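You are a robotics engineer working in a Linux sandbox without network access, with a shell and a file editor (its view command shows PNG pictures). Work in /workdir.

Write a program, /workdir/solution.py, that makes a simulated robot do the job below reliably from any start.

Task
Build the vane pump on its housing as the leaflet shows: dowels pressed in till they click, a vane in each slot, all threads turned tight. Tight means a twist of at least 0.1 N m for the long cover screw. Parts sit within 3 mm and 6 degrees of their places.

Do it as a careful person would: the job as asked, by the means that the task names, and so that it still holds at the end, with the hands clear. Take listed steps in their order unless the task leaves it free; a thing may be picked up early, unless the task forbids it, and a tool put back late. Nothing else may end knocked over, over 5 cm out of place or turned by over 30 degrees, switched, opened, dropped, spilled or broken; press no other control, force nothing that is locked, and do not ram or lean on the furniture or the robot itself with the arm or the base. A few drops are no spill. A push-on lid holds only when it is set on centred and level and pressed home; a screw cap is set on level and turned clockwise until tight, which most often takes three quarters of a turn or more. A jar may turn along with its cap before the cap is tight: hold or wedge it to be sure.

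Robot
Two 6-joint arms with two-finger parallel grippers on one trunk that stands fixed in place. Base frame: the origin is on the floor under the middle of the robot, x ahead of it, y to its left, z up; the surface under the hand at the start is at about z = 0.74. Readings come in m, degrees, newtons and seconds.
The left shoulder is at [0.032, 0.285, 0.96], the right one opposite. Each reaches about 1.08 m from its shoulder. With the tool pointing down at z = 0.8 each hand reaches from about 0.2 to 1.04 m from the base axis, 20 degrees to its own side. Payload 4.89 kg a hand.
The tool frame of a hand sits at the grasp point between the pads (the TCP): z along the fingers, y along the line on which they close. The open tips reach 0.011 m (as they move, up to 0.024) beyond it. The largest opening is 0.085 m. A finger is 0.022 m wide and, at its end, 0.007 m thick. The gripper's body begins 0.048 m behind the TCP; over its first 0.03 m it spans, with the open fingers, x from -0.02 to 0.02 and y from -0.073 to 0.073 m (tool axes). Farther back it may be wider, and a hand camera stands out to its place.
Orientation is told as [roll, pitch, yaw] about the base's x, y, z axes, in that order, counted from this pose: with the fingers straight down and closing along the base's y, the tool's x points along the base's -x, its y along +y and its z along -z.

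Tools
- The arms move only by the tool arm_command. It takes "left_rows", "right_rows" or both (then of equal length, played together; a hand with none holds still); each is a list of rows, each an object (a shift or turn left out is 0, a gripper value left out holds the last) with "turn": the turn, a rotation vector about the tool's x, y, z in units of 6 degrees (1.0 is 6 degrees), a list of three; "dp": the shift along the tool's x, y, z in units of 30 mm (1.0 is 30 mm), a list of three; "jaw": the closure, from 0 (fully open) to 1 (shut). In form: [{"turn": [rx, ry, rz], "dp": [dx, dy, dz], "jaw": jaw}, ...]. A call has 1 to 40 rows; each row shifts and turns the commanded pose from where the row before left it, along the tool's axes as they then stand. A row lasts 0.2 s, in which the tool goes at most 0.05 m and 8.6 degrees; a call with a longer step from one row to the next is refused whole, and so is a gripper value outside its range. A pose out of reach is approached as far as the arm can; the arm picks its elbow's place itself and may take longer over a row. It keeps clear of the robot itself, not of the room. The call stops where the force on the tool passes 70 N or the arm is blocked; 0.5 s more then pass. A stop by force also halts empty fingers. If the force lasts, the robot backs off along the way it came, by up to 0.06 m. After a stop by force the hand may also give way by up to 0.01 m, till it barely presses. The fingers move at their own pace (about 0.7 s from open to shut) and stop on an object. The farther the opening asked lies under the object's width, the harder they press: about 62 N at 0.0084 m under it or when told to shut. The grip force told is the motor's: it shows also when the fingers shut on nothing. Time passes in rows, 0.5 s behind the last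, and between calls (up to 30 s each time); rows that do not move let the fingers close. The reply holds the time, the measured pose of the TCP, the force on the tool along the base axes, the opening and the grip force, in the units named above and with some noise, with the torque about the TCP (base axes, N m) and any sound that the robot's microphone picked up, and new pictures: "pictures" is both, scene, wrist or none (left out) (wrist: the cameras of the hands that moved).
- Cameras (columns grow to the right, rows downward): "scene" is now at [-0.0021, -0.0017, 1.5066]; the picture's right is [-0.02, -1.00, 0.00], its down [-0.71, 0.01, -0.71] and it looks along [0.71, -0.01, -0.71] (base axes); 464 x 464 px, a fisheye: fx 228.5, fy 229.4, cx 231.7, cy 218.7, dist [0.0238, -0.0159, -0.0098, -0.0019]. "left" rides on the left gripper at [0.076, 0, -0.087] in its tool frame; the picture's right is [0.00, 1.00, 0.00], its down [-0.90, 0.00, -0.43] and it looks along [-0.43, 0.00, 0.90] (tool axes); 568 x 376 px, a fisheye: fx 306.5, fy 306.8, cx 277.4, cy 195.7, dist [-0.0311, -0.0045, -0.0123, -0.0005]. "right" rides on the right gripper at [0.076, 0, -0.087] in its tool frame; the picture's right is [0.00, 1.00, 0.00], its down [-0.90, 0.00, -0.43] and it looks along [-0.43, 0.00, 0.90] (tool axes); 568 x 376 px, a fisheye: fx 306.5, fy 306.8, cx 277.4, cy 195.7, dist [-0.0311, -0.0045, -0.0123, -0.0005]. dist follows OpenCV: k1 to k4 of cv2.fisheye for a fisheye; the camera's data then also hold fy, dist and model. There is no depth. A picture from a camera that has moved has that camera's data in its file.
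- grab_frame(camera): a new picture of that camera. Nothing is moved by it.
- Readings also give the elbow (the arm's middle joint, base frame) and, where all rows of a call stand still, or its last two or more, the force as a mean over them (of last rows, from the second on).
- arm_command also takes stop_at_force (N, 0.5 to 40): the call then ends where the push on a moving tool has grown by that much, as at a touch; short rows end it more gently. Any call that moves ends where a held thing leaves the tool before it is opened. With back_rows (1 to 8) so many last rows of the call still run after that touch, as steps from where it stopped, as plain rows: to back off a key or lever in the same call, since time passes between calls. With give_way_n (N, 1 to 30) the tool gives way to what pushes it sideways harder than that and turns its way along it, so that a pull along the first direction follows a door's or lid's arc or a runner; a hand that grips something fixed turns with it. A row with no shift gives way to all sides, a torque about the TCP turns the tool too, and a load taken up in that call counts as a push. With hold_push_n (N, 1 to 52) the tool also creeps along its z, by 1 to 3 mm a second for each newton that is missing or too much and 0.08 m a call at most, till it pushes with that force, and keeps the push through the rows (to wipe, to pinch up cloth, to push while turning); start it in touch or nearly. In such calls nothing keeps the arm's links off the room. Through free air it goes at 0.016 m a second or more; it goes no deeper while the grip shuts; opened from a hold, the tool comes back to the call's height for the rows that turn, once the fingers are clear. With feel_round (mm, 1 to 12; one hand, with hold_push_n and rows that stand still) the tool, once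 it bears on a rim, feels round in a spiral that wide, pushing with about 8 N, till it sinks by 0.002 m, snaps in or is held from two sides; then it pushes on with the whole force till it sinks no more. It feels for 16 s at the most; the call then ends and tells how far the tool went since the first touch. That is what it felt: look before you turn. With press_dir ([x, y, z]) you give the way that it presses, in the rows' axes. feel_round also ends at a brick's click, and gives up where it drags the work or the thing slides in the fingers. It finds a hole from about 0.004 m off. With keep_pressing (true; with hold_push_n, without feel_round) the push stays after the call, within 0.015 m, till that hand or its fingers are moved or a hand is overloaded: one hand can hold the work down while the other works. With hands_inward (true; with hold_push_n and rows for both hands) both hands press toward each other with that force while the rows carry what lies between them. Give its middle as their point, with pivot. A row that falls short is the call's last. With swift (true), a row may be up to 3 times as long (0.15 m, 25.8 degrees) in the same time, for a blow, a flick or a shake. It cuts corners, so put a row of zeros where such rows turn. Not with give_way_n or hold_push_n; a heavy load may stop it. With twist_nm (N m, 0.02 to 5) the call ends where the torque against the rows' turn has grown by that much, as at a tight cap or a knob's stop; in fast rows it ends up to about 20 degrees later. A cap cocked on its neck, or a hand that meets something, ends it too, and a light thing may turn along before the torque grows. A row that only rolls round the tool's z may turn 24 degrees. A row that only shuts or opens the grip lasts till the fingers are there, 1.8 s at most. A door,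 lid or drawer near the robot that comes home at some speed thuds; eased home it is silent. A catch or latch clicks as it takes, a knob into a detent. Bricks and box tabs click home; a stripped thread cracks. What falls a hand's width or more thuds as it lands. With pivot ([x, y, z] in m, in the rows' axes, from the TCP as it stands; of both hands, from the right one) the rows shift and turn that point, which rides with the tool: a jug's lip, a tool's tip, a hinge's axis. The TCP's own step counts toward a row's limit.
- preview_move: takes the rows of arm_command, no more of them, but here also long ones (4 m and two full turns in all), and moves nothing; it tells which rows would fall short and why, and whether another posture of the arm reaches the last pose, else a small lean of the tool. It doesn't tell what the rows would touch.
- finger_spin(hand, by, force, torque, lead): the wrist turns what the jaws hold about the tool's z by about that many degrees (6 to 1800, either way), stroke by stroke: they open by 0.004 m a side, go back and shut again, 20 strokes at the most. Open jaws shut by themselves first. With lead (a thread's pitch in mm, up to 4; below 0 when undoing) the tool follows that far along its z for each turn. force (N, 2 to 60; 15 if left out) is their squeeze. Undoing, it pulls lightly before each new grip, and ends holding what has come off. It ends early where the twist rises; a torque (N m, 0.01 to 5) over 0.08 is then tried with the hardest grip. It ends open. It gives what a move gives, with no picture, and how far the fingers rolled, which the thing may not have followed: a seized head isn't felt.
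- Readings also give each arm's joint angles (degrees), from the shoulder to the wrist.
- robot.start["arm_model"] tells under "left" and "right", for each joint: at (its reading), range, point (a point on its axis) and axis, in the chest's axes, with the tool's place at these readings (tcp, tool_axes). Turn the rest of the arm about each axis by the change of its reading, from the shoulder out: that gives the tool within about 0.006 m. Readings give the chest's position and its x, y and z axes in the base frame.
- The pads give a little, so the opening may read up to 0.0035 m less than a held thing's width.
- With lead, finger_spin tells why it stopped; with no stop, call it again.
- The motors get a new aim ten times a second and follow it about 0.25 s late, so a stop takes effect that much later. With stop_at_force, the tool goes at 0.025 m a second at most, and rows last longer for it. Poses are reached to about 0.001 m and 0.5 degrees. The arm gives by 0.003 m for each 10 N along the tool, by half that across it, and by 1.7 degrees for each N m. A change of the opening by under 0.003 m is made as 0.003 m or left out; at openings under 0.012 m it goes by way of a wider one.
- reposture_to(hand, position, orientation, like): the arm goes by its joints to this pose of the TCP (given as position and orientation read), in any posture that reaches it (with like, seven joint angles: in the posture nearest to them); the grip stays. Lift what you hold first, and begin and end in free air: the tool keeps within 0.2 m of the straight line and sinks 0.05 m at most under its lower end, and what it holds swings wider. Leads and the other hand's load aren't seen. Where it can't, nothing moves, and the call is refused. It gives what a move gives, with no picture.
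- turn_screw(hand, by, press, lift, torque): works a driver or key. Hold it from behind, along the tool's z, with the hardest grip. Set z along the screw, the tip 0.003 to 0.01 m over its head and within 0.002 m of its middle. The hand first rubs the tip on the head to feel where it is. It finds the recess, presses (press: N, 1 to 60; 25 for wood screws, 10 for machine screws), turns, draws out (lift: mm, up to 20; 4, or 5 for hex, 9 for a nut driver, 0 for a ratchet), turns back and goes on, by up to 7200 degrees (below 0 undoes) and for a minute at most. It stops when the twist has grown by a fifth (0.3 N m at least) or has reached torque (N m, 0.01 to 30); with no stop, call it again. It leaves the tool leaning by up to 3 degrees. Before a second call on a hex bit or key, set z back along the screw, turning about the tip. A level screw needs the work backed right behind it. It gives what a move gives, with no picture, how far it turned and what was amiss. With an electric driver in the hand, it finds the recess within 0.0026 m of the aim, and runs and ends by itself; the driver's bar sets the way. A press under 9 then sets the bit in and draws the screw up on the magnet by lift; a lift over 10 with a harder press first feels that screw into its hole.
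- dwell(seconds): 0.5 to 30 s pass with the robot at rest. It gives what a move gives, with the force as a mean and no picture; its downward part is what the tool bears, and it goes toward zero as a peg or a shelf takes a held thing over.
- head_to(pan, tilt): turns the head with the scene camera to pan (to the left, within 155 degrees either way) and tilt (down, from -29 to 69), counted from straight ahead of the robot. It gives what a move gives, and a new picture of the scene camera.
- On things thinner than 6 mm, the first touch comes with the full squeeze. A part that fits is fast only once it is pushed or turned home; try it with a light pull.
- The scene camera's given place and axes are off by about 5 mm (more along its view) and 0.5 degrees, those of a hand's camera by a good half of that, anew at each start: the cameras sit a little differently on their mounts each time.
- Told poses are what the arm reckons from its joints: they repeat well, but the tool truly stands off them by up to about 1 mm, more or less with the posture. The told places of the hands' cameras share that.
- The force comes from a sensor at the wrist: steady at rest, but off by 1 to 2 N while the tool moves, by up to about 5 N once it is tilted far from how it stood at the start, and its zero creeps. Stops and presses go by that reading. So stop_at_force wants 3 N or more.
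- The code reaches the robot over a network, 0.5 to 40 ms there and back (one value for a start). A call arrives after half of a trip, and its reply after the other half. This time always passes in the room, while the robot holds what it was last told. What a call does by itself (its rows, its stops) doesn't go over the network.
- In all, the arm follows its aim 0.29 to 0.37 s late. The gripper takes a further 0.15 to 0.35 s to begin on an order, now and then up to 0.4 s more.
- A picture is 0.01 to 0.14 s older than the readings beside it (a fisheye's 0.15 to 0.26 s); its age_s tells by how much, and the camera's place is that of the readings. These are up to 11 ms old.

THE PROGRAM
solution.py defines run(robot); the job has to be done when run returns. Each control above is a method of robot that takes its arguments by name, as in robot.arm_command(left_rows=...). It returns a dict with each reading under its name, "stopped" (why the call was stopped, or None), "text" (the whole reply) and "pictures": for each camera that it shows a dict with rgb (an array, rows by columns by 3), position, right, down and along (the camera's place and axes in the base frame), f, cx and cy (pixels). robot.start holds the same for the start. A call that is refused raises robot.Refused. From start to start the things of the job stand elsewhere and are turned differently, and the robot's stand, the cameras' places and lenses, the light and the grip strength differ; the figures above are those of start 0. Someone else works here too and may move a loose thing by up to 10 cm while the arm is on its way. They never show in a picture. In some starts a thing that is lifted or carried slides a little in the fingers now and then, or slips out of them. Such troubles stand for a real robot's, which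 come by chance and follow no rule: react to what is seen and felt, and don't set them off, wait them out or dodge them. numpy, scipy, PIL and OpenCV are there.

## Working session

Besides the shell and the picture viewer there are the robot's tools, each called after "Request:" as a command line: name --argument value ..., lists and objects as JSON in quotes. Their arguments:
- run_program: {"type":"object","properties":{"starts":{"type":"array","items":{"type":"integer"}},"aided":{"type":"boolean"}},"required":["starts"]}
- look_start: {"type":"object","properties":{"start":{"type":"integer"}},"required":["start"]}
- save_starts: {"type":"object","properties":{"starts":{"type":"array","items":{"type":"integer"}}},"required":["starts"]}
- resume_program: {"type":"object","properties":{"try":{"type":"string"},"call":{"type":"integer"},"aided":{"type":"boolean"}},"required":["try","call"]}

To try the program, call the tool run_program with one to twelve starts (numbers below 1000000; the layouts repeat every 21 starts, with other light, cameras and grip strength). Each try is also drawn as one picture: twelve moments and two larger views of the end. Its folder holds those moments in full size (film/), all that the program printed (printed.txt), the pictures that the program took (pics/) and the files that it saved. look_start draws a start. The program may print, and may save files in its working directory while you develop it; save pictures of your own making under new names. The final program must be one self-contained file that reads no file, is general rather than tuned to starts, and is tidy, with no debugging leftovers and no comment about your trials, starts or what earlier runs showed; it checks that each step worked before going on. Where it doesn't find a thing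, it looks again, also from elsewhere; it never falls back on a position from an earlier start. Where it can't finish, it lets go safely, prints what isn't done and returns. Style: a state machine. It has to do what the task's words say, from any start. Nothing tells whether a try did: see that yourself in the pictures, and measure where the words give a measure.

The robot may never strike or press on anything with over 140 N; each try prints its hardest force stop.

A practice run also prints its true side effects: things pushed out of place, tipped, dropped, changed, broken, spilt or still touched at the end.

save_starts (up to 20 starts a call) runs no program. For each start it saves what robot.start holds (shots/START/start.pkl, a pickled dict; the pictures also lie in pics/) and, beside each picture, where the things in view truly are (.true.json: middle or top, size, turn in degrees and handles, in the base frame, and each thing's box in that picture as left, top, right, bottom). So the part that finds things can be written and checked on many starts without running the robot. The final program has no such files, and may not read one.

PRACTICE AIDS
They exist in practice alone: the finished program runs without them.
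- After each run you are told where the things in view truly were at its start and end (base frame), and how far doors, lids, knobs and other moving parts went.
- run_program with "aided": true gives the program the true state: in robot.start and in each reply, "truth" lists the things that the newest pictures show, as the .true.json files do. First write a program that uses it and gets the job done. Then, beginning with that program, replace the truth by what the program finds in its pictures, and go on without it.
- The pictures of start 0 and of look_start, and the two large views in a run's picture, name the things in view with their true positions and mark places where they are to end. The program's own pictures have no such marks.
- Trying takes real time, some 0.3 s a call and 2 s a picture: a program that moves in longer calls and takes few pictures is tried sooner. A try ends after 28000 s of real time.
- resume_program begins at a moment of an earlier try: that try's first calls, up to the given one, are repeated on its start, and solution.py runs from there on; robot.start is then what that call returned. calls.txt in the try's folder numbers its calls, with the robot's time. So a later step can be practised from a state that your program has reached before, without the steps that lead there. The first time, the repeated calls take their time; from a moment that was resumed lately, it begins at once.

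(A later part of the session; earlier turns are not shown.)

```bash
cd /workdir && sed -n 285,350p runs/068_start65/log.txt | cut -c1-220; echo ------; tail -45 runs/068_start75/log.txt | cut -c1-220
```

```text
 441 #259    plan right take (867.0 -180.6 811.7 y10.0 l6.0) put (694.5 -17.4 841.7 y24.6 l6.0)
 444 #260    locate screw rack (870.1 -199.5 740.0 y89.9 l0.0) moved [ 0.71 -0.55 -0.08] sup 0.98 seen 0.88
 446 #261    locate screw (870.2 -179.8 744.0 y89.9 l0.0) moved [-0.3 -0.1  0. ] sup 0.73 seen 0.56
 448 #261    settle 1 miss 0.36 [ 0.41 -0.23 -0.22 -0.11 -0.3  -0.08]
 450 #261    gripped screw opening 10.8 55.3 N off [-0.04 -0.   -0.47 -0.   -0.3  -0.  ] F [0.6 0.  0.9]
 453 #262    pump [-0.63  0.45 -0.07] sup 0.92 seen 0.78
 453 #269    in hand screw 2.3 0.79 of [0.5  0.61 0.58 0.54 0.51 0.48 0.48]
 455 #276    in hand screw 2.3 0.79 of [0.47 0.61 0.54 0.49 0.56 0.56 0.59]
 456 #276    settle 0 miss 0.03 [ 0.07 -0.23 -0.71 -0.18 -0.1   0.21]
 457 #276    over [ 0.1   1.1   5.7   0.02 -0.1  -0.2 ] F [0.6 0.  1.2] open 10.8
 459 #276 == set_screw  t=826 cpu=42
 459 #276    plan right take (867.8 -218.2 811.7 y-30.1 l6.0) put (687.7 57.1 841.7 y29.5 l6.0)
 461 #277    locate screw rack (870.1 -199.6 739.9 y90.0 l0.0) moved [-0.1   0.03  0.03] sup 0.98 seen 0.94
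 463 #278    locate screw (869.5 -219.8 744.0 y90.0 l0.0) moved [-0.29  0.51 -0.  ] sup 0.77 seen 0.56
 464 #278    settle 0 miss 0.38 [ 0.25  0.17  0.2   0.08  0.3  -0.15]
 466 #278    gripped screw opening 10.8 55.5 N off [ 0.4   0.   -0.12  0.    0.3  -0.  ] F [0.3 0.2 0.8]
 469 #279    pump [-0.6  -0.48 -0.15] sup 0.94 seen 0.74
 469 #286    in hand screw 1.7 0.78 of [0.64 0.74 0.62 0.63 0.59 0.6  0.51]
 471 #293    in hand screw 10.0 0.78 of [0.62 0.67 0.57 0.58 0.67 0.79 0.53]
 478 #293    settle 5 miss 0.90 [ 0.75  0.14 -0.28  0.01  0.1   0.06]
 479 #293    over [ 0.06 -0.41  6.09  0.09 -0.05 -0.06] F [ 0.3 -0.5  1.4] open 10.8
 481 #293 == tighten  t=865 cpu=43
 481 #293 !! tighten: no arm can bring the driver to its place
 481 #293 == recover  t=865 cpu=43
 481 #293 == survey  t=865 cpu=43
 508 #293 == take_stock  t=902 cpu=43
 508 #293    pump: 0.58 of [0.58 0.18 0.14]
 508 #294    dowel rack: 1.09 of [1.09 0.31 0.27]
 508 #295    vane rack: 1.06 of [1.06 0.36 0.34]
 508 #296    screw rack: 1.04 of [1.04 0.33 0.31]
 508 #297    driver votes 6.1 at 858 -324 [0.4]
 508 #297    pump (692.9 21.5 740.0 y89.7 l0.0)
 508 #297    dowel rack (870.3 419.9 740.0 y89.9 l0.0)
 508 #297    vane rack (859.9 -70.0 740.0 y89.6 l0.0)
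 508 #297    screw rack (870.4 -199.6 740.0 y89.9 l0.0)
 508 #297    driver's stand (849.8 -320.2 740.0 y0.0 l0.0)
 508 #297 == tighten  t=902 cpu=54
 508 #297    plan right take (849.6 -320.2 948.6 y0.0 l0.0) put (696.7 -15.5 1030.6 y29.7 l0.0)
 510 #298    locate driver (849.9 -321.3 746.0 y-1.6 l0.0) moved [ 0.34 -1.07 -1.58] sup 1.00 seen 0.71
 512 #299    locate driver (849.7 -321.4 746.0 y-1.3 l0.0) moved [-0.22 -0.1   0.27] sup 0.94 seen 0.71
 517 #299    settle 4 miss 0.82 [-0.69  0.31 -0.09 -0.1  -0.1  -0.32]
 519 #299    gripped driver opening 42.4 56.2 N off [-0.7   0.    0.21 -0.   -0.1  -0.  ] F [ 0.3 -0.3  0.7]
 522 #300    pump [-0.57 -0.8   0.02] sup 0.85 seen 0.84
 522 #307    in hand driver 0.2 1.00 of [0.88 0.67 0.58 0.61 0.58 0.58 0.53]
 524 #314    in hand driver 0.2 1.00 of [0.84 0.63 0.61 0.59 0.57 0.55 0.5 ]
 525 #314    settle 0 miss 0.21 [-0.48  0.17  0.3   0.    0.1   0.  ]
 526 #314       [turn_screw] the twist has grown heard: click | turned: 0.0
 527 #321    in hand driver -0.6 1.00 of [0.96 0.65 0.61 0.63 0.61 0.58 0.52]
 527 #321    over [ 0.19 -1.15 -2.5  -0.1  -0.4   1.1 ] F [ 0.4 -0.2 -4.8] open 42.0
 528 #321 == tighten  t=971 cpu=54
 530 #322    pump [ 0.72  0.4  -0.18] sup 0.85 seen 0.84
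 530 #329    in hand driver -0.6 1.00 of [0.98 0.7  0.63 0.64 0.62 0.62 0.55]
 532 #336    in hand driver 0.0 1.00 of [0.89 0.7  0.62 0.61 0.57 0.55 0.52]
 533 #336    settle 0 miss 0.21 [-0.59  0.18 -0.2   0.1   0.2  -0.08]
 534 #336       [turn_screw] the twist has grown heard: click | turned: 0.0
 535 #343    in hand driver -0.1 1.00 of [0.9  0.69 0.63 0.64 0.61 0.58 0.57]
 535 #343    over [ 0.23 -0.5  -2.3   0.   -0.3   1.08] F [ 0.6  0.1 -5.3] open 42.0
 536 #343 == finish  t=1007 cpu=55
 538 #350    in hand driver 12.0 1.00 of [0.47 0.5  0.51 0.54 0.55 0.65 0.71]
 538 #351    locate driver's stand (849.9 -319.8 740.0 y0.3 l0.0) moved [0.28 0.41 0.28] sup 0.98 seen 0.45
 542 #351    settle 3 miss 0.32 [-0.04  0.62  0.1   0.2   0.1  -0.02]
 543 #351    over [ 0.69  0.26 14.3  -0.1   0.1   0.02] F [ 0.2  0.3 -2. ] open 42.0
 544 #358    in hand driver 11.9 0.71 of [0.38 0.33 0.37 0.38 0.4  0.5  0.55]
 544 #358    over [ 0.69  0.26 14.3  -0.1   0.1   0.02] F [ 0.2  0.3 -2. ] open 42.0
 546 #358    over [ 0.19  0.12 14.3   0.   -0.1   0.02] F [0.  0.3 0.2] open 42.0
 554 #358    settle 5 miss 1.29 [ 0.22 -0.27 -0.8   0.2  -0.3   0.08]
------
 419 #216    locate screw (919.6 -269.6 744.0 y90.0 l0.0) moved [ 0.27  0.34 -0.  ] sup 0.80 seen 0.56
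 420 #216    settle 0 miss 0.47 [-0.02  0.47 -0.39  0.    0.1  -0.29]
 422 #216    gripped screw opening 10.8 57.9 N off [-0.06  0.    0.61  0.    0.1  -0.  ] F [1.  0.5 0.6]
 425 #217    pump [-0.47 -0.09 -0.08] sup 0.93 seen 0.74
 425 #224    in hand screw 2.4 0.77 of [0.66 0.77 0.75 0.58 0.53 0.61 0.32]
 427 #231    in hand screw 2.4 0.77 of [0.73 0.83 0.82 0.63 0.62 0.77 0.77]
 428 #231    settle 0 miss 0.20 [-0.06 -0.19 -0.4   0.    0.1  -0.15]
 429 #231    over [ 0.51 -0.07  6.4   0.06 -0.08  0.05] F [0.4 1.2 1.3] open 10.8
 431 #231 == tighten  t=757 cpu=35
 431 #231    plan right take (899.7 -369.2 948.6 y0.0 l0.0) put (714.9 25.8 1030.6 y29.6 l0.0)
 433 #232    locate driver (900.1 -371.4 746.0 y-1.3 l0.0) moved [ 0.32 -2.19 -1.32] sup 0.95 seen 0.71
 435 #233    locate driver (900.1 -371.3 746.1 y-1.5 l0.0) moved [ 0.01  0.11 -0.21] sup 0.94 seen 0.71
 437 #233    settle 1 miss 0.47 [-0.    0.5  -0.39  0.1   0.2   0.26]
 439 #233    gripped driver opening 42.4 57.6 N off [-0.31  0.   -0.39  0.    0.2   0.  ] F [0.5 0.7 0.7]
 442 #234    pump [0.26 0.5  0.17] sup 0.80 seen 0.84
 442 #241    in hand driver -0.4 1.00 of [0.76 0.62 0.46 0.51 0.47 0.47 0.41]
 444 #248    in hand driver -0.5 1.00 of [0.8  0.68 0.5  0.54 0.51 0.52 0.45]
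 447 #248    settle 2 miss 1.01 [ 0.59  0.24  0.5   0.3  -0.   -0.08]
 448 #248       [turn_screw] the twist has grown heard: click | turned: 0.0
 449 #255    in hand driver 0.2 1.00 of [0.65 0.64 0.48 0.51 0.5  0.5  0.41]
 449 #255    over [ 0.6  -1.29 -2.9  -0.1  -0.2   1.18] F [ 0.7  1.  -5.6] open 42.4
 450 #255 == tighten  t=814 cpu=35
 452 #256    pump [ 0.3   0.48 -0.03] sup 0.86 seen 0.84
 452 #263    in hand driver 0.2 1.00 of [0.75 0.68 0.56 0.57 0.57 0.55 0.46]
 454 #270    in hand driver 0.2 1.00 of [0.63 0.61 0.52 0.5  0.51 0.48 0.41]
 455 #270    settle 0 miss 0.44 [-0.02  0.22 -0.1   0.   -0.1  -0.11]
 456 #270       [turn_screw] the twist has grown heard: click | turned: 0.0
 457 #277    in hand driver 0.1 1.00 of [0.55 0.54 0.43 0.42 0.43 0.4  0.37]
 457 #277    over [ 1.55 -1.43 -1.7   0.   -0.    1.51] F [ 0.6  1.1 -2.7] open 42.1
 458 #277 == finish  t=846 cpu=36
 460 #284    in hand driver 0.0 1.00 of [0.8  0.8  0.61 0.65 0.64 0.65 0.55]
 460 #285    locate driver's stand (899.5 -369.5 740.0 y-0.1 l0.0) moved [-0.25 -0.29 -0.05] sup 0.94 seen 0.44
 463 #285    settle 2 miss 0.15 [ 0.21  0.42  0.5   0.1  -0.1   0.15]
 464 #285    over [ 0.39 -0.68 53.7  -0.   -0.   -0.25] F [ 1.1  0.1 -2.7] open 42.1
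 465 #292    in hand driver 0.0 0.98 of [0.71 0.69 0.48 0.56 0.5  0.52 0.42]
 465 #292    over [ 0.39 -0.68 53.7  -0.   -0.   -0.25] F [ 1.1  0.1 -2.7] open 42.1
 467 #292    over [ 0.59 -0.48 40.3  -0.   -0.   -0.25] F [ 1.   0.1 -2.5] open 42.1
 469 #292    settle 0 miss 0.18 [ 0.37  0.53  0.    0.2  -0.1  -0.25]
 470 #292    over [-0.6   0.61 58.9  -0.2  -0.2   0.25] F [ 1.4  0.  -1.6] open 42.1
 471 #299    in hand driver 0.0 1.00 of [0.72 0.7  0.54 0.52 0.47 0.49 0.42]
 471 #299    over [-0.6   0.61 58.9  -0.2  -0.2   0.25] F [ 1.4  0.  -1.6] open 42.1
 473 #299    over [-0.11 -0.19 51.7  -0.2  -0.    0.25] F [ 1.5 -0.1 -2.2] open 42.1
 478 #299    settle 3 miss 0.19 [-0.18  0.64 -0.    0.2   0.1  -0.25]
 480 #299    over [ 0.8  -0.75 -0.29  0.6  -0.   -0.15] F [ 0.7  4.  -0.3] open 42.1
 483 #299 == done  t=900 cpu=36
```

```bash
cd /workdir && cat src/h_job.py
```

```text
# ----------------------------------------------------------------------------------------------------- the job

STEPS = ((SEAL, 1, "set_seal"), (DOWEL, 2, "set_dowel"), (PLATE, 1, "set_plate"), (RING, 1, "set_ring"),
         (ROTOR, 1, "set_rotor"), (VANE, 6, "set_vane"), (COVER, 1, "set_cover"), (SCREW, 2, "set_screw"))
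PRESSED = {SEAL: "press_seal", DOWEL: "press_dowel"}
SURVEY = ((756, 400, 0), (756, 240, 0), (756, 80, 0), (870, 80, -14), (870, 240, -14), (870, 400, -14))  # x, y, pitch
SURVEY_SHIFTS = ((0, 0), (-50, 70), (-70, -60))
WIDE_LOOKS = ((40, 0, 170), (0, 0, 170), (40, 0, 250), (-50, 0, 200))
NEAR_LOOKS = ((40, 0, 50), (45, 0, 80), (10, 0, 80), (45, 0, 130), (0, 0, 130), (-40, 0, 130), (40, 0, 250))
PATIENCE = 6  # setbacks in a row
MOST_STATES = 160  # the whole job takes about 50


class Job(Workplace):
    """The state machine. Each state does one step, checks it and names the next."""

    def __init__(self, robot):
        super().__init__(robot)
        self.surveys = 0
        self.overview = []
        self.setbacks = 0
        self.furthest = 0

    def run(self, state="survey"):
        for _ in range(MOST_STATES):
            snapshot(self, state)  # dev
            try:
                state = getattr(self, state)()
            except (Setback, self.robot.Refused) as setback:
                print(f"{state}: {setback}")
                trace(f"!! {state}: {setback}")  # dev
                self.setbacks += 1
                state = "recover"
            if state == "done" or self.setbacks > PATIENCE:
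                break
        snapshot(self, "done")  # dev
        if state != "done":
            self.give_up()

    def choose(self):
        """Names the first step of the leaflet that is not done."""
        done = sum(1 + thing.fast for thing in self.built())
        if done > self.furthest:
            self.furthest, self.setbacks = done, 0
        toppled = self.toppled()
        if toppled and (toppled[0].shape.upright in SLABS or not self.strays()):  # a slab may cover a stray
            return "stand_up"
        if self.strays():
            return "find_stray"
        if self.built(SCREW) and all(screw.fast for screw in self.bench.all(SCREW)):
            return "finish"
        if self.strain(self.housing.pose) > LONGEST_STRETCH - (1 if self.built() else 9):  # it creeps as parts go in
            return "move_housing"
        for shape, count, state in STEPS:
            if shape in PRESSED and not all(thing.fast for thing in self.built(shape)):
                return PRESSED[shape]
            if len(self.built(shape)) < count:
                return state
        return "tighten"

    def recover(self):
        for arm in self.arms:
            if arm.held:
                try:
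                    self.put_back(arm)
                except Setback:
                    if arm.held and arm.held.shape in (DOWEL, VANE, SCREW):  # it sits askew, or its place is blocked
                        self.shed(arm)
                    raise
        return "find_stray" if self.strays() else "survey"

    def finish(self):
        for arm in self.arms:
            if arm.held:
                self.put_back(arm)
            self.park(arm)
        print("The pump is built.")
        return "done"

    def give_up(self):
        for arm in self.arms:
            for step in (self.put_back, self.lay_down, self.park):
                with contextlib.suppress(Setback, self.robot.Refused):
                    if arm.held or step == self.park:
                        step(arm)
        missing = [f"{count - len(self.built(shape))} x {shape.name} not built in"
                   for shape, count, _ in STEPS if len(self.built(shape)) < count]
        loose = [f"{thing.shape.name} not fast" for thing in self.built(SEAL, DOWEL, SCREW) if not thing.fast]
        print("Not done:", "; ".join(missing + loose) or "tidying up")

    def lay_down(self, arm):
        """Lets go of the held thing on whatever is under it."""
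        arm.feel((0, 0, TABLE - arm.aim[2, 3]), force=5.0)
        self.release(arm, arm.at @ inverse(arm.held.grip), 10.0)

    # ------------------------------------------------------------------------------------------ the pump so far

    @property
    def housing(self):
        return self.bench.one(HOUSING)

    def built(self, *shapes):
        return [thing for thing in self.bench.things
                if thing.host and thing.host is self.housing and (not shapes or thing.shape in shapes)]

    def spares(self, shape):
        """The things of that kind that are still to be built in, those outside their rack first."""
        spares = [thing for thing in self.bench.all(shape) if thing.host is not self.housing]
        return sorted(spares, key=lambda thing: thing.host is not None)

    def pump_shape(self):
        """What the pump looks like from above."""
        top = max(self.built(*LAYERS), key=lambda layer: layer.seat[2, 3], default=None)
        if top is None:
            return HOUSING
        return Shape("pump", edges_at(top.seat, top.shape.face), HOUSING.solids, cores=HOUSING.cores,
                     more=FLANGE + [edges_at(top.seat, edges) for edges in top.shape.more])

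    def strain(self, m):
        """How far an arm has to stretch at most to work on a pump that stands there."""
        needs = [(arm, 200.0) for arm in self.arms] + [(self.handiest(self.bench.one(STAND).pose), 330.0)]
        return max(arm.posture(aimed(DOWN, m[:3, 3], (45, 0, height))).stretch for arm, height in needs)

    def sight_pump(self, arm, orientation):
        """Measures where the pump stands, from close by."""
        shape, spots = self.pump_shape(), CLOSE_LOOKS
        if arm.held and arm.held.shape is DRIVER:
            spots = ((45, 0, 260), (60, 0, 290))
        elif arm.held and arm.held.shape in LAYERS:
            spots = CLOSE_LOOKS[1:]
        top = carry(self.housing.pose, (0, 0, shape.face[0, 2]))
        for m in itertools.islice(self.vantage(arm, top, orientation, spots), 2):
            self.travel(arm, m)
            view = self.look(arm)
            match = fit([view], shape, self.housing.pose, reaches=(6, 4, 2, 1.5), boxes=self.in_the_way(arm, self.housing))
            trace(f"   pump {np.round(step_between(self.housing.pose, match.pose)[[0, 1, 5]], 2)} sup {match.support:.2f} seen {match.seen:.2f}")  # dev
            if match.support > 0.55 and match.seen > 0.3:
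                self.bench.shift(self.housing, pose(*match.pose[:2, 3], TABLE, yaw_of(match.pose)))
                return view
        raise Setback("the pump is not where it was")

    # -------------------------------------------------------------------------------------------- getting ready

    def survey(self):
        """Looks over the whole bench with both hands, from other places each time."""
        dx, dy = SURVEY_SHIFTS[self.surveys % len(SURVEY_SHIFTS)]
        self.surveys += 1
        self.overview = []
        for arm in self.arms:
            self.park(arm)
        for arm in self.arms:
            self.overview.append([])
            for x, y, pitch in SURVEY:
                tool = pose(x + dx, (y + dy) * arm.side, TABLE + 305 - 1.4 * pitch, pitch=pitch) @ DOWN
                arm.move(tool, opening=FULL_OPENING)
                self.overview[-1].append(arm.look())
            self.park(arm)
        return "take_stock"

    def take_stock(self):
        views, pump = sum(self.overview, []), self.pump_shape()
        elsewhere = [thing.shape.upright for thing in self.bench.things
                     if thing.strayed or thing.shape.tilt or thing.pose[2, 3] > TABLE + 5]
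        wanted = [shape for shape in (pump, *LOOSE[1:], *RACKS) if shape not in elsewhere]
        found = recognise(self.overview, wanted, self.bench) | find_stand(views)
        for shape, m in found.items():
            thing = self.bench.one(HOUSING if shape is pump else shape)
            trace(f"   {shape.name} {show(m)}")  # dev
            if thing is None:
                thing = Thing(shape, with_socket_ahead(views, m) if shape is DOWEL_RACK else m)
                kind, seats = STOCK.get(shape, (None, []))
                self.bench.things += [thing] + [Thing(kind, thing.pose @ seat, thing, seat) for seat in seats]
            elif shape not in STOCK:
                self.bench.shift(thing, min(turned_alike(shape, m), key=lambda m: abs(step_between(thing.pose, m)[5])))
        calibrated = all(arm.calibrated for arm in self.arms)
        for shape in wanted + [STAND]:
            thing = self.bench.one(shape)
            if shape in found or thing and shape in STOCK:
                continue
            if shape not in LOOSE[1:] or thing and not calibrated:
                raise Setback(f"no {shape.name} is found")
            if thing:
                raise thing.missed("is not found")
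            self.bench.things.append(Thing(shape, pose(800.0, 0.0, TABLE), strayed=True, searches=1))  # it may have toppled
        if not (calibrated and self.strays()):
            self.bench.chart(self.overview)
        return "choose" if calibrated else "calibrate"

    def calibrate(self):
        stand = self.bench.one(STAND)
        for arm in self.arms:
            if not arm.calibrated:
                parts = [thing for thing in self.bench.things if thing.shape in SLABS and thing.stands]
                parts.sort(key=lambda thing: max(arm.stretch_to(thing.pose), 700) - 25 * (thing.shape is HOUSING)
                           - 0.5 * min(apart(thing.pose, stand.pose), 260))
                self.calibrate_on(arm, parts[self.setbacks // 2 % len(parts)])
        for thing in self.bench.things:
            if thing.host is None and thing.stands:
                self.bench.shift(thing, search_near(sum(self.overview, []), thing.shape, thing.pose, 12.0))
                trace(f"   {thing.shape.name} {show(thing.pose)}")  # dev
        self.bench.chart(self.overview)
        return "choose"

    def move_housing(self):
        """Stands the housing where both arms can work on it."""
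        candidates = [pose(x, y, TABLE, yaw) for x, y, yaw
                      in itertools.product(range(660, 830, 10), range(-200, 201, 10), (0, 30, -30, 60, -60, 90))]
        candidates = [m for m in candidates if self.strain(m) < LONGEST_STRETCH - 14]
        loose = [thing for thing in self.bench.things if thing.shape in LOOSE[1:] and thing.host is None]
        loose.sort(key=lambda thing: apart(thing.pose, pose(720.0)))
        for blockers in itertools.chain(*(itertools.combinations(loose, count) for count in range(4))):
            spots = sorted(self.bench.spots(HOUSING, candidates, [self.housing, *blockers]),
                           key=lambda spot: self.strain(spot[1]) - 2 * min(spot[0], 45))
            if spots:
                break
        else:
            raise Setback("there is no place for the housing")
        trace(f"   spots {[(round(s[0]), show(s[1])) for s in spots[:2]]} {[b.shape.name for b in blockers]}")  # dev
        if blockers:
            self.draw_near(blockers[0], keep_free=spots[0][1])
            return "choose"
        for _, spot in spots[:6]:
            plan = self.plan(self.housing, turned_alike(HOUSING, spot), HOLDS[HOUSING], HOLDS[HOUSING].grips())
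            if plan:
                self.take(self.housing, plan)
                self.set_down(plan.arm, plan.goal)
                self.locate(plan.arm, self.housing, self.look(plan.arm), within=10.0)
                return "choose"
        self.drag(self.housing)
        return "choose"

    # ------------------------------------------------------------------------------------------ things that fell

    def strays(self):
        things = [thing for thing in self.bench.things if thing.strayed]
        return sorted(things, key=lambda thing: thing.shape.upright not in SLABS)

    def toppled(self):
        things = [thing for thing in self.bench.things if thing.shape.tilt and not thing.strayed]
        return sorted(things, key=lambda thing: thing.shape.upright not in SLABS)

    def find_stray(self):
        """Looks for a thing round where it was last known to be; if that has failed, all over the bench."""
        thing = self.strays()[0]
        kind, ring = thing.shape.upright, self.bench.one(RING)
        thing.searches += 1
        if thing.searches == 3 and kind in (SEAL, DOWEL) and ring and ring.stands:  # it may lie in the ring's bore
            thing.pose = ring.pose
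            self.draw_near(ring, keep_free=ring.pose)
        if thing.searches % 2:
            views = self.views_round(pose(*thing.pose[:2, 3], TABLE + kind.height), WIDE_LOOKS)
            area = around(thing.pose, 220.0)
        else:
            self.survey()
            self.take_stock()
            views, area = sum(self.overview, []), (BENCH_X, BENCH_Y)
        tried, sightings = [], []
        for guess, shape in likely_lies(views, kind, *area, self.bench):
            if len(tried) < 4 and guess.support > 0.35 and all(apart(guess.pose, m) > 14 for m in tried):
                tried.append(guess.pose)
                top = max(box.at(guess.pose).lattice(1e4)[:, 2].max() for box in shape.solids)
                close = self.views_round(pose(*guess.pose[:2, 3], top), NEAR_LOOKS)
                sightings += likely_lies(close, kind, *around(guess.pose, 14.0), self.bench)[:1]
                if sightings and sightings[-1][0].support > 0.55:
                    break
        for match, shape in sorted(sightings, key=lambda entry: -entry[0].support):
            if match.support > 0.45:
                if kind in SLABS:
                    return self.found_slab(thing, kind, match.pose)
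                return self.found(thing, shape, pose(*match.pose[:3, 3], yaw_of(match.pose)))
        raise Setback(f"the {kind.name} is not found")

    def found_slab(self, thing, kind, m):
        """A slab counts as toppled unless it lies flat on the bench with nothing under it."""
        covered = self.bench.displaced(kind, m)
        for other in covered:
            other.stray()
        if covered or lean_of(m) > 2.5 or m[2, 3] > TABLE + 4:
            return self.found(thing, *as_toppled(kind, m))
        return self.found(thing, kind, pose(*m[:2, 3], TABLE, yaw_of(m)))

    def found(self, thing, shape, m):
        rack, seats = self.bench.vacancies(shape)
        for seat in seats:
            if size((rack.pose @ seat - m)[:3, 3]) < 3:
                thing.host, thing.seat = rack, seat
        if shape is thing.shape is SEAL_ON_RIM and abs(step_between(thing.pose, m)[5]) > 90:
            m = m @ pose(yaw=180)  # its face hardly shows, but it is known how it was laid
        thing.shape, thing.misses = shape, 1
        self.bench.shift(thing, m)
        return "choose"

    def stand_up(self):
        """Turns a toppled thing upright in the air. Where no grip does that, it is turned into a lie that is nearer to
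        upright, or laid in a better place."""
        thing = self.toppled()[0]
        shape, slab = thing.shape, thing.shape.upright in SLABS
        rack, seats = self.bench.vacancies(shape.upright)
        lies = [other for other in lies_of(shape) if other.tilt < shape.like.tilt] + ([] if slab else [shape.like])
        if shape is DOWEL_LEANING:  # its slant is too uncertain to set it straight into a hole
            lies = [DOWEL_LYING]
        hold = BY_SIDES[shape.upright] if slab else HOLDS[shape.like]
        ways = [(then, hold, list(hold.grips(shape, then))) for then in lies]
        ways += [(shape, hold, list(hold.grips(hold.steepest))) for lie, hold in OTHER_HOLDS if lie is shape]
        for margin, (then, hold, grips) in itertools.product((0.0, -1.0), ways):
            racked = then in (DOWEL, SCREW)
            if racked:
                goals = [m for seat in seats for m in turned_alike(then, rack.pose @ seat)]
            else:
                spots = self.handy_spots(thing, then, keep_free=thing.pose if slab else None)
                goals = [m for m in spots if not then.tilt or abs(yaw_of(m)) > 85]
            turn = then.lie @ inverse(shape.lie)
            for thing.pose in turned_alike(shape, thing.pose):
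                plan = self.plan(thing, [goal @ turn for goal in goals], hold, grips, margin)
                if plan:
                    trace(f"   turn to {then.tilt} by {hold.width} {plan.arm.hand} take {show(thing.pose @ plan.grip @ DOWN)} put {show(plan.goal @ plan.grip @ DOWN)}")  # dev
                    self.take(thing, plan)
                    thing.take_as(then)
                    if racked:
                        thing.host, thing.seat = rack, inverse(rack.pose) @ plan.goal @ inverse(turn)
                        self.put_back(plan.arm)
                    else:
                        self.set_down(plan.arm, plan.goal @ inverse(turn))
                    if then is SEAL or then.tilt and not slab:
                        thing.stray()
                    return "choose"
        if shape.upright is VANE and self.spares(VANE):  # they make room as they are built in
            return "set_vane"
        if slab:
            self.drag(thing)
            return "choose"
        made_room = self.make_room(thing)
        thing.stray()
        if not made_room:
            raise Setback(f"no grip gets at the {shape.name}")
        return "choose"

    # ---------------------------------------------------------------------------------------- the leaflet's steps

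    def fetch(self, thing, places, lift):
        """Gets the thing into a hand that can bring it `lift` over one of the places; tells the arm and that place."""
        hold = HOLDS[thing.shape]
        for _ in range(5):
            goals = [raised(self.housing.pose @ place, lift) for place in places]
            arm = next((arm for arm in self.arms if arm.held is thing), None)
            if arm:
                goal = self.best_goal(arm, thing, thing.grip, thing.hold.width, goals)
                if goal is not None:
                    return arm, inverse(self.housing.pose) @ raised(goal, -lift)
                break
            plan = self.plan(thing, goals, hold, hold.grips(hold.steepest))
            if plan:
                trace(f"   plan {plan.arm.hand} take {show(thing.pose @ plan.grip @ DOWN)} put {show(plan.goal @ plan.grip @ DOWN)}")  # dev
                self.take(thing, plan)
            elif thing.host is None:
                self.draw_near(thing)
        raise Setback(f"no arm can bring the {thing.shape.name} to its place")

    def bring(self, thing, places, entry, lift=0.0):
        """Holds the thing over that one of the places which suits the arm. `entry` is how high over its place it
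        first meets the pump, `lift` how high over it the fingers let go."""
        arm, place = self.fetch(thing, places, lift)
        view = self.sight_pump(arm, self.housing.pose @ place @ thing.grip)
        shows = self.check_grip(arm, view)
        if thing.shape is VANE:
            self.sight_rotor(arm, view)
            place = min(self.free_slots(), key=lambda slot: apart(slot, place))
        height = max(entry + 10, self.pump_shape().face[0, 2] + 8 - place[2, 3])
        self.travel(arm, raised(self.housing.pose @ place, height) @ thing.grip)
        shows |= self.check_grip(arm, self.look(arm))
        if thing.shape is not DRIVER and (not shows or abs(arm.opening - thing.girth) > 1.2):
            self.shed(arm)
            raise Setback(f"the {thing.shape.name} has shifted in the fingers")
        return arm, place

    def leave(self, arm, place):
        arm.held.host, arm.held.seat = self.housing, place
        self.release(arm, self.housing.pose @ place, 8.0)

    def build_in(self, thing, places, entry, rest=0.0, force=10.0):
        arm, place = self.bring(thing, places, entry, rest)
        self.lower(arm, self.housing.pose @ place, entry, rest, force)
        self.leave(arm, place)
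        return arm

    def set_seal(self):
        """Starts the seal in its bore while it is still held, since it would tip if it were let go on the rim."""
        arm, place = self.bring(self.spares(SEAL)[0], turned_alike(SEAL, pose(0, 0, 26)), 8.0, lift=6.0)
        self.lower(arm, self.housing.pose @ place, 8.0, 5.2, 10.0, feel_round=2)
        self.leave(arm, place)
        return "choose"

    def press_seal(self):
        """Presses the seal in till the fingertips stand as low on it as on the housing's face."""
        seal = self.bench.one(SEAL)
        arm = min(self.arms, key=lambda arm: apart(arm.at, seal.pose))
        self.sight_pump(arm, arm.upright_at(seal.pose))
        arm.correct_level(self.touch(arm, carry(self.housing.pose, (-34, 0, 34)), 8.0))
        arm.move(raised(arm.aim, 25))
        top = carry(seal.pose, (0, 0, 8))
        left = self.touch(arm, top, 12.0)
        for force in (20, 30, 40, 50, 52):
            if left > 0.8 and apart(arm.at, seal.pose) < 4:
                arm.press(force)
                left = self.tips_over(arm, top)
        seal.fast = left <= 0.8 and apart(arm.at, seal.pose) < 4
        arm.move(raised(arm.aim, 40))
        if not seal.fast:
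            raise Setback("the lip seal does not go home")
        return "choose"

    def set_dowel(self):
        dowel = self.spares(DOWEL)[0]
        x, y = DOWEL_HOLES[len(self.built(DOWEL))]
        arm, place = self.bring(dowel, turned_alike(DOWEL, pose(x, y, 24)), 10.0, lift=4.0)
        clicks = arm.clicks
        self.lower(arm, self.housing.pose @ place, 10.0, 6.4, 14.0)
        if arm.clicks == clicks:
            arm.press(24)
        self.over(arm, self.housing.pose @ place)  # dev
        dowel.fast = arm.clicks > clicks
        self.leave(arm, place)
        return "choose"

    def press_dowel(self):
        dowel = next(dowel for dowel in self.built(DOWEL) if not dowel.fast)
        arm = min(self.arms, key=lambda arm: apart(arm.at, dowel.pose))
        if apart(arm.at, dowel.pose) > 20:
            self.sight_pump(arm, arm.upright_at(dowel.pose))
        top, clicks = carry(dowel.pose, (0, 0, 46)), arm.clicks
        self.touch(arm, top, 12.0)
        arm.push_to_click()
        dowel.fast = arm.clicks > clicks or abs(self.touch(arm, top, 6.0)) < 1.0
        arm.move(raised(arm.aim, 30))
        if not dowel.fast:
            raise Setback("the dowel has not clicked")
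        return "choose"

    def set_layer(self, shape, height, entry):
        arm = self.build_in(self.spares(shape)[0], turned_alike(shape, pose(0, 0, height)), entry)
        self.sight_pump(arm, arm.aim)
        return "choose"

    def set_plate(self):
        return self.set_layer(PLATE, 34.0, 36.0)

    def set_ring(self):
        return self.set_layer(RING, 42.0, 28.0)

    def set_rotor(self):
        arm = self.build_in(self.spares(ROTOR)[0], turned_alike(ROTOR, pose(0, 0, 23)), 20.0)
        self.sight_rotor(arm, self.sight_pump(arm, arm.aim))
        return "choose"

    def sight_rotor(self, arm, view):
        """Measures how the rotor stands in the pump."""
        rotor = self.bench.one(ROTOR)
        boxes = self.in_the_way(arm, self.housing, *self.built())
        match = fit([view], ROTOR, rotor.pose, (1, 1, 0.3, 0.05, 0.05, 10), (4, 3, 2, 1.5), boxes)
        trace(f"   rotor {np.round(step_between(rotor.pose, match.pose), 2)} {match.support:.2f}")  # dev
        if match.support < 0.5:
            raise Setback("the rotor does not sit in its place")
        rotor.pose = pose(*match.pose[:2, 3], rotor.pose[2, 3], yaw_of(match.pose))
        rotor.seat = inverse(self.housing.pose) @ rotor.pose

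    def free_slots(self):
        slots = [m @ pose(15.0, 0, 19) for m in turned_alike(ROTOR, self.bench.one(ROTOR).seat)]
        return [slot for slot in slots if all(apart(slot, vane.seat) > 7 for vane in self.built(VANE))]

    def set_vane(self):
        """Takes a vane that the fingers get at, by the end that is to point outward."""
        hold, goals = HOLDS[VANE], [raised(self.housing.pose @ slot, 10) for slot in self.free_slots()]
        for steepest, vane, _ in itertools.product((1.0, hold.steepest), self.spares(VANE), range(2)):
            if self.plan(vane, goals, hold, hold.grips(steepest)):
                break
            vane.pose = vane.pose @ pose(yaw=180)
            vane.seat = vane.seat @ pose(yaw=180) if vane.host else None
        arm = self.build_in(vane, self.free_slots(), 20.0, rest=10.0, force=5.0)
        if slot_is_empty(self.sight_pump(arm, arm.aim), vane.pose):
            vane.stray()
            raise Setback("the vane is not in its slot")
        return "choose"

    def set_cover(self):
        return self.set_layer(COVER, 62.0, 12.0)

    def set_screw(self):
        """Stands a screw on its thread. One that jams on the way down is let go and nudged the rest of the way."""
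        screw = self.spares(SCREW)[0]
        x, y = SCREW_HOLES[len(self.built(SCREW))]
        arm, place = self.bring(screw, turned_alike(SCREW, pose(x, y, 27)), 45.0, lift=7.0)
        left = self.lower(arm, self.housing.pose @ place, 45.0, 7.0, 6.0)
        self.leave(arm, place)
        if left > 9.0:
            if self.touch(arm, carry(screw.pose, (0, 0, 55)), left) > 3.0:
                arm.press(15)
            arm.move(raised(arm.aim, 30))
        return "choose"

    def tighten(self):
        """Runs a screw down with the electric driver till its clutch clicks."""
        screw = next(screw for screw in self.built(SCREW) if not screw.fast)
        places = [screw.seat @ pose(0, 0, 49, yaw) for yaw in range(0, 360, 15)]
        arm, place = self.bring(self.bench.one(DRIVER), places, 12.0, lift=12.0)
        head = self.housing.pose @ place
        for attempt in range(10):
            arm.settle(raised(shifted(head, spiral(attempt, 2.0)), 12.5) @ arm.held.grip, within=0.8)
            clicks = arm.clicks
            arm.take_note(self.robot.turn_screw(hand=arm.hand, by=3600, press=10, lift=4, torque=0.2))
            arm.take_aim()
            self.check_grip(arm, self.look(arm))
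            screw.fast = self.over(arm, head) < 0.0 and arm.clicks > clicks
            arm.move(backed(arm.aim, 30), stride=15.0)
            if screw.fast:
                return "choose"
        raise Setback("the screw does not get tight")


def run(robot):
    Job(robot).run()
```

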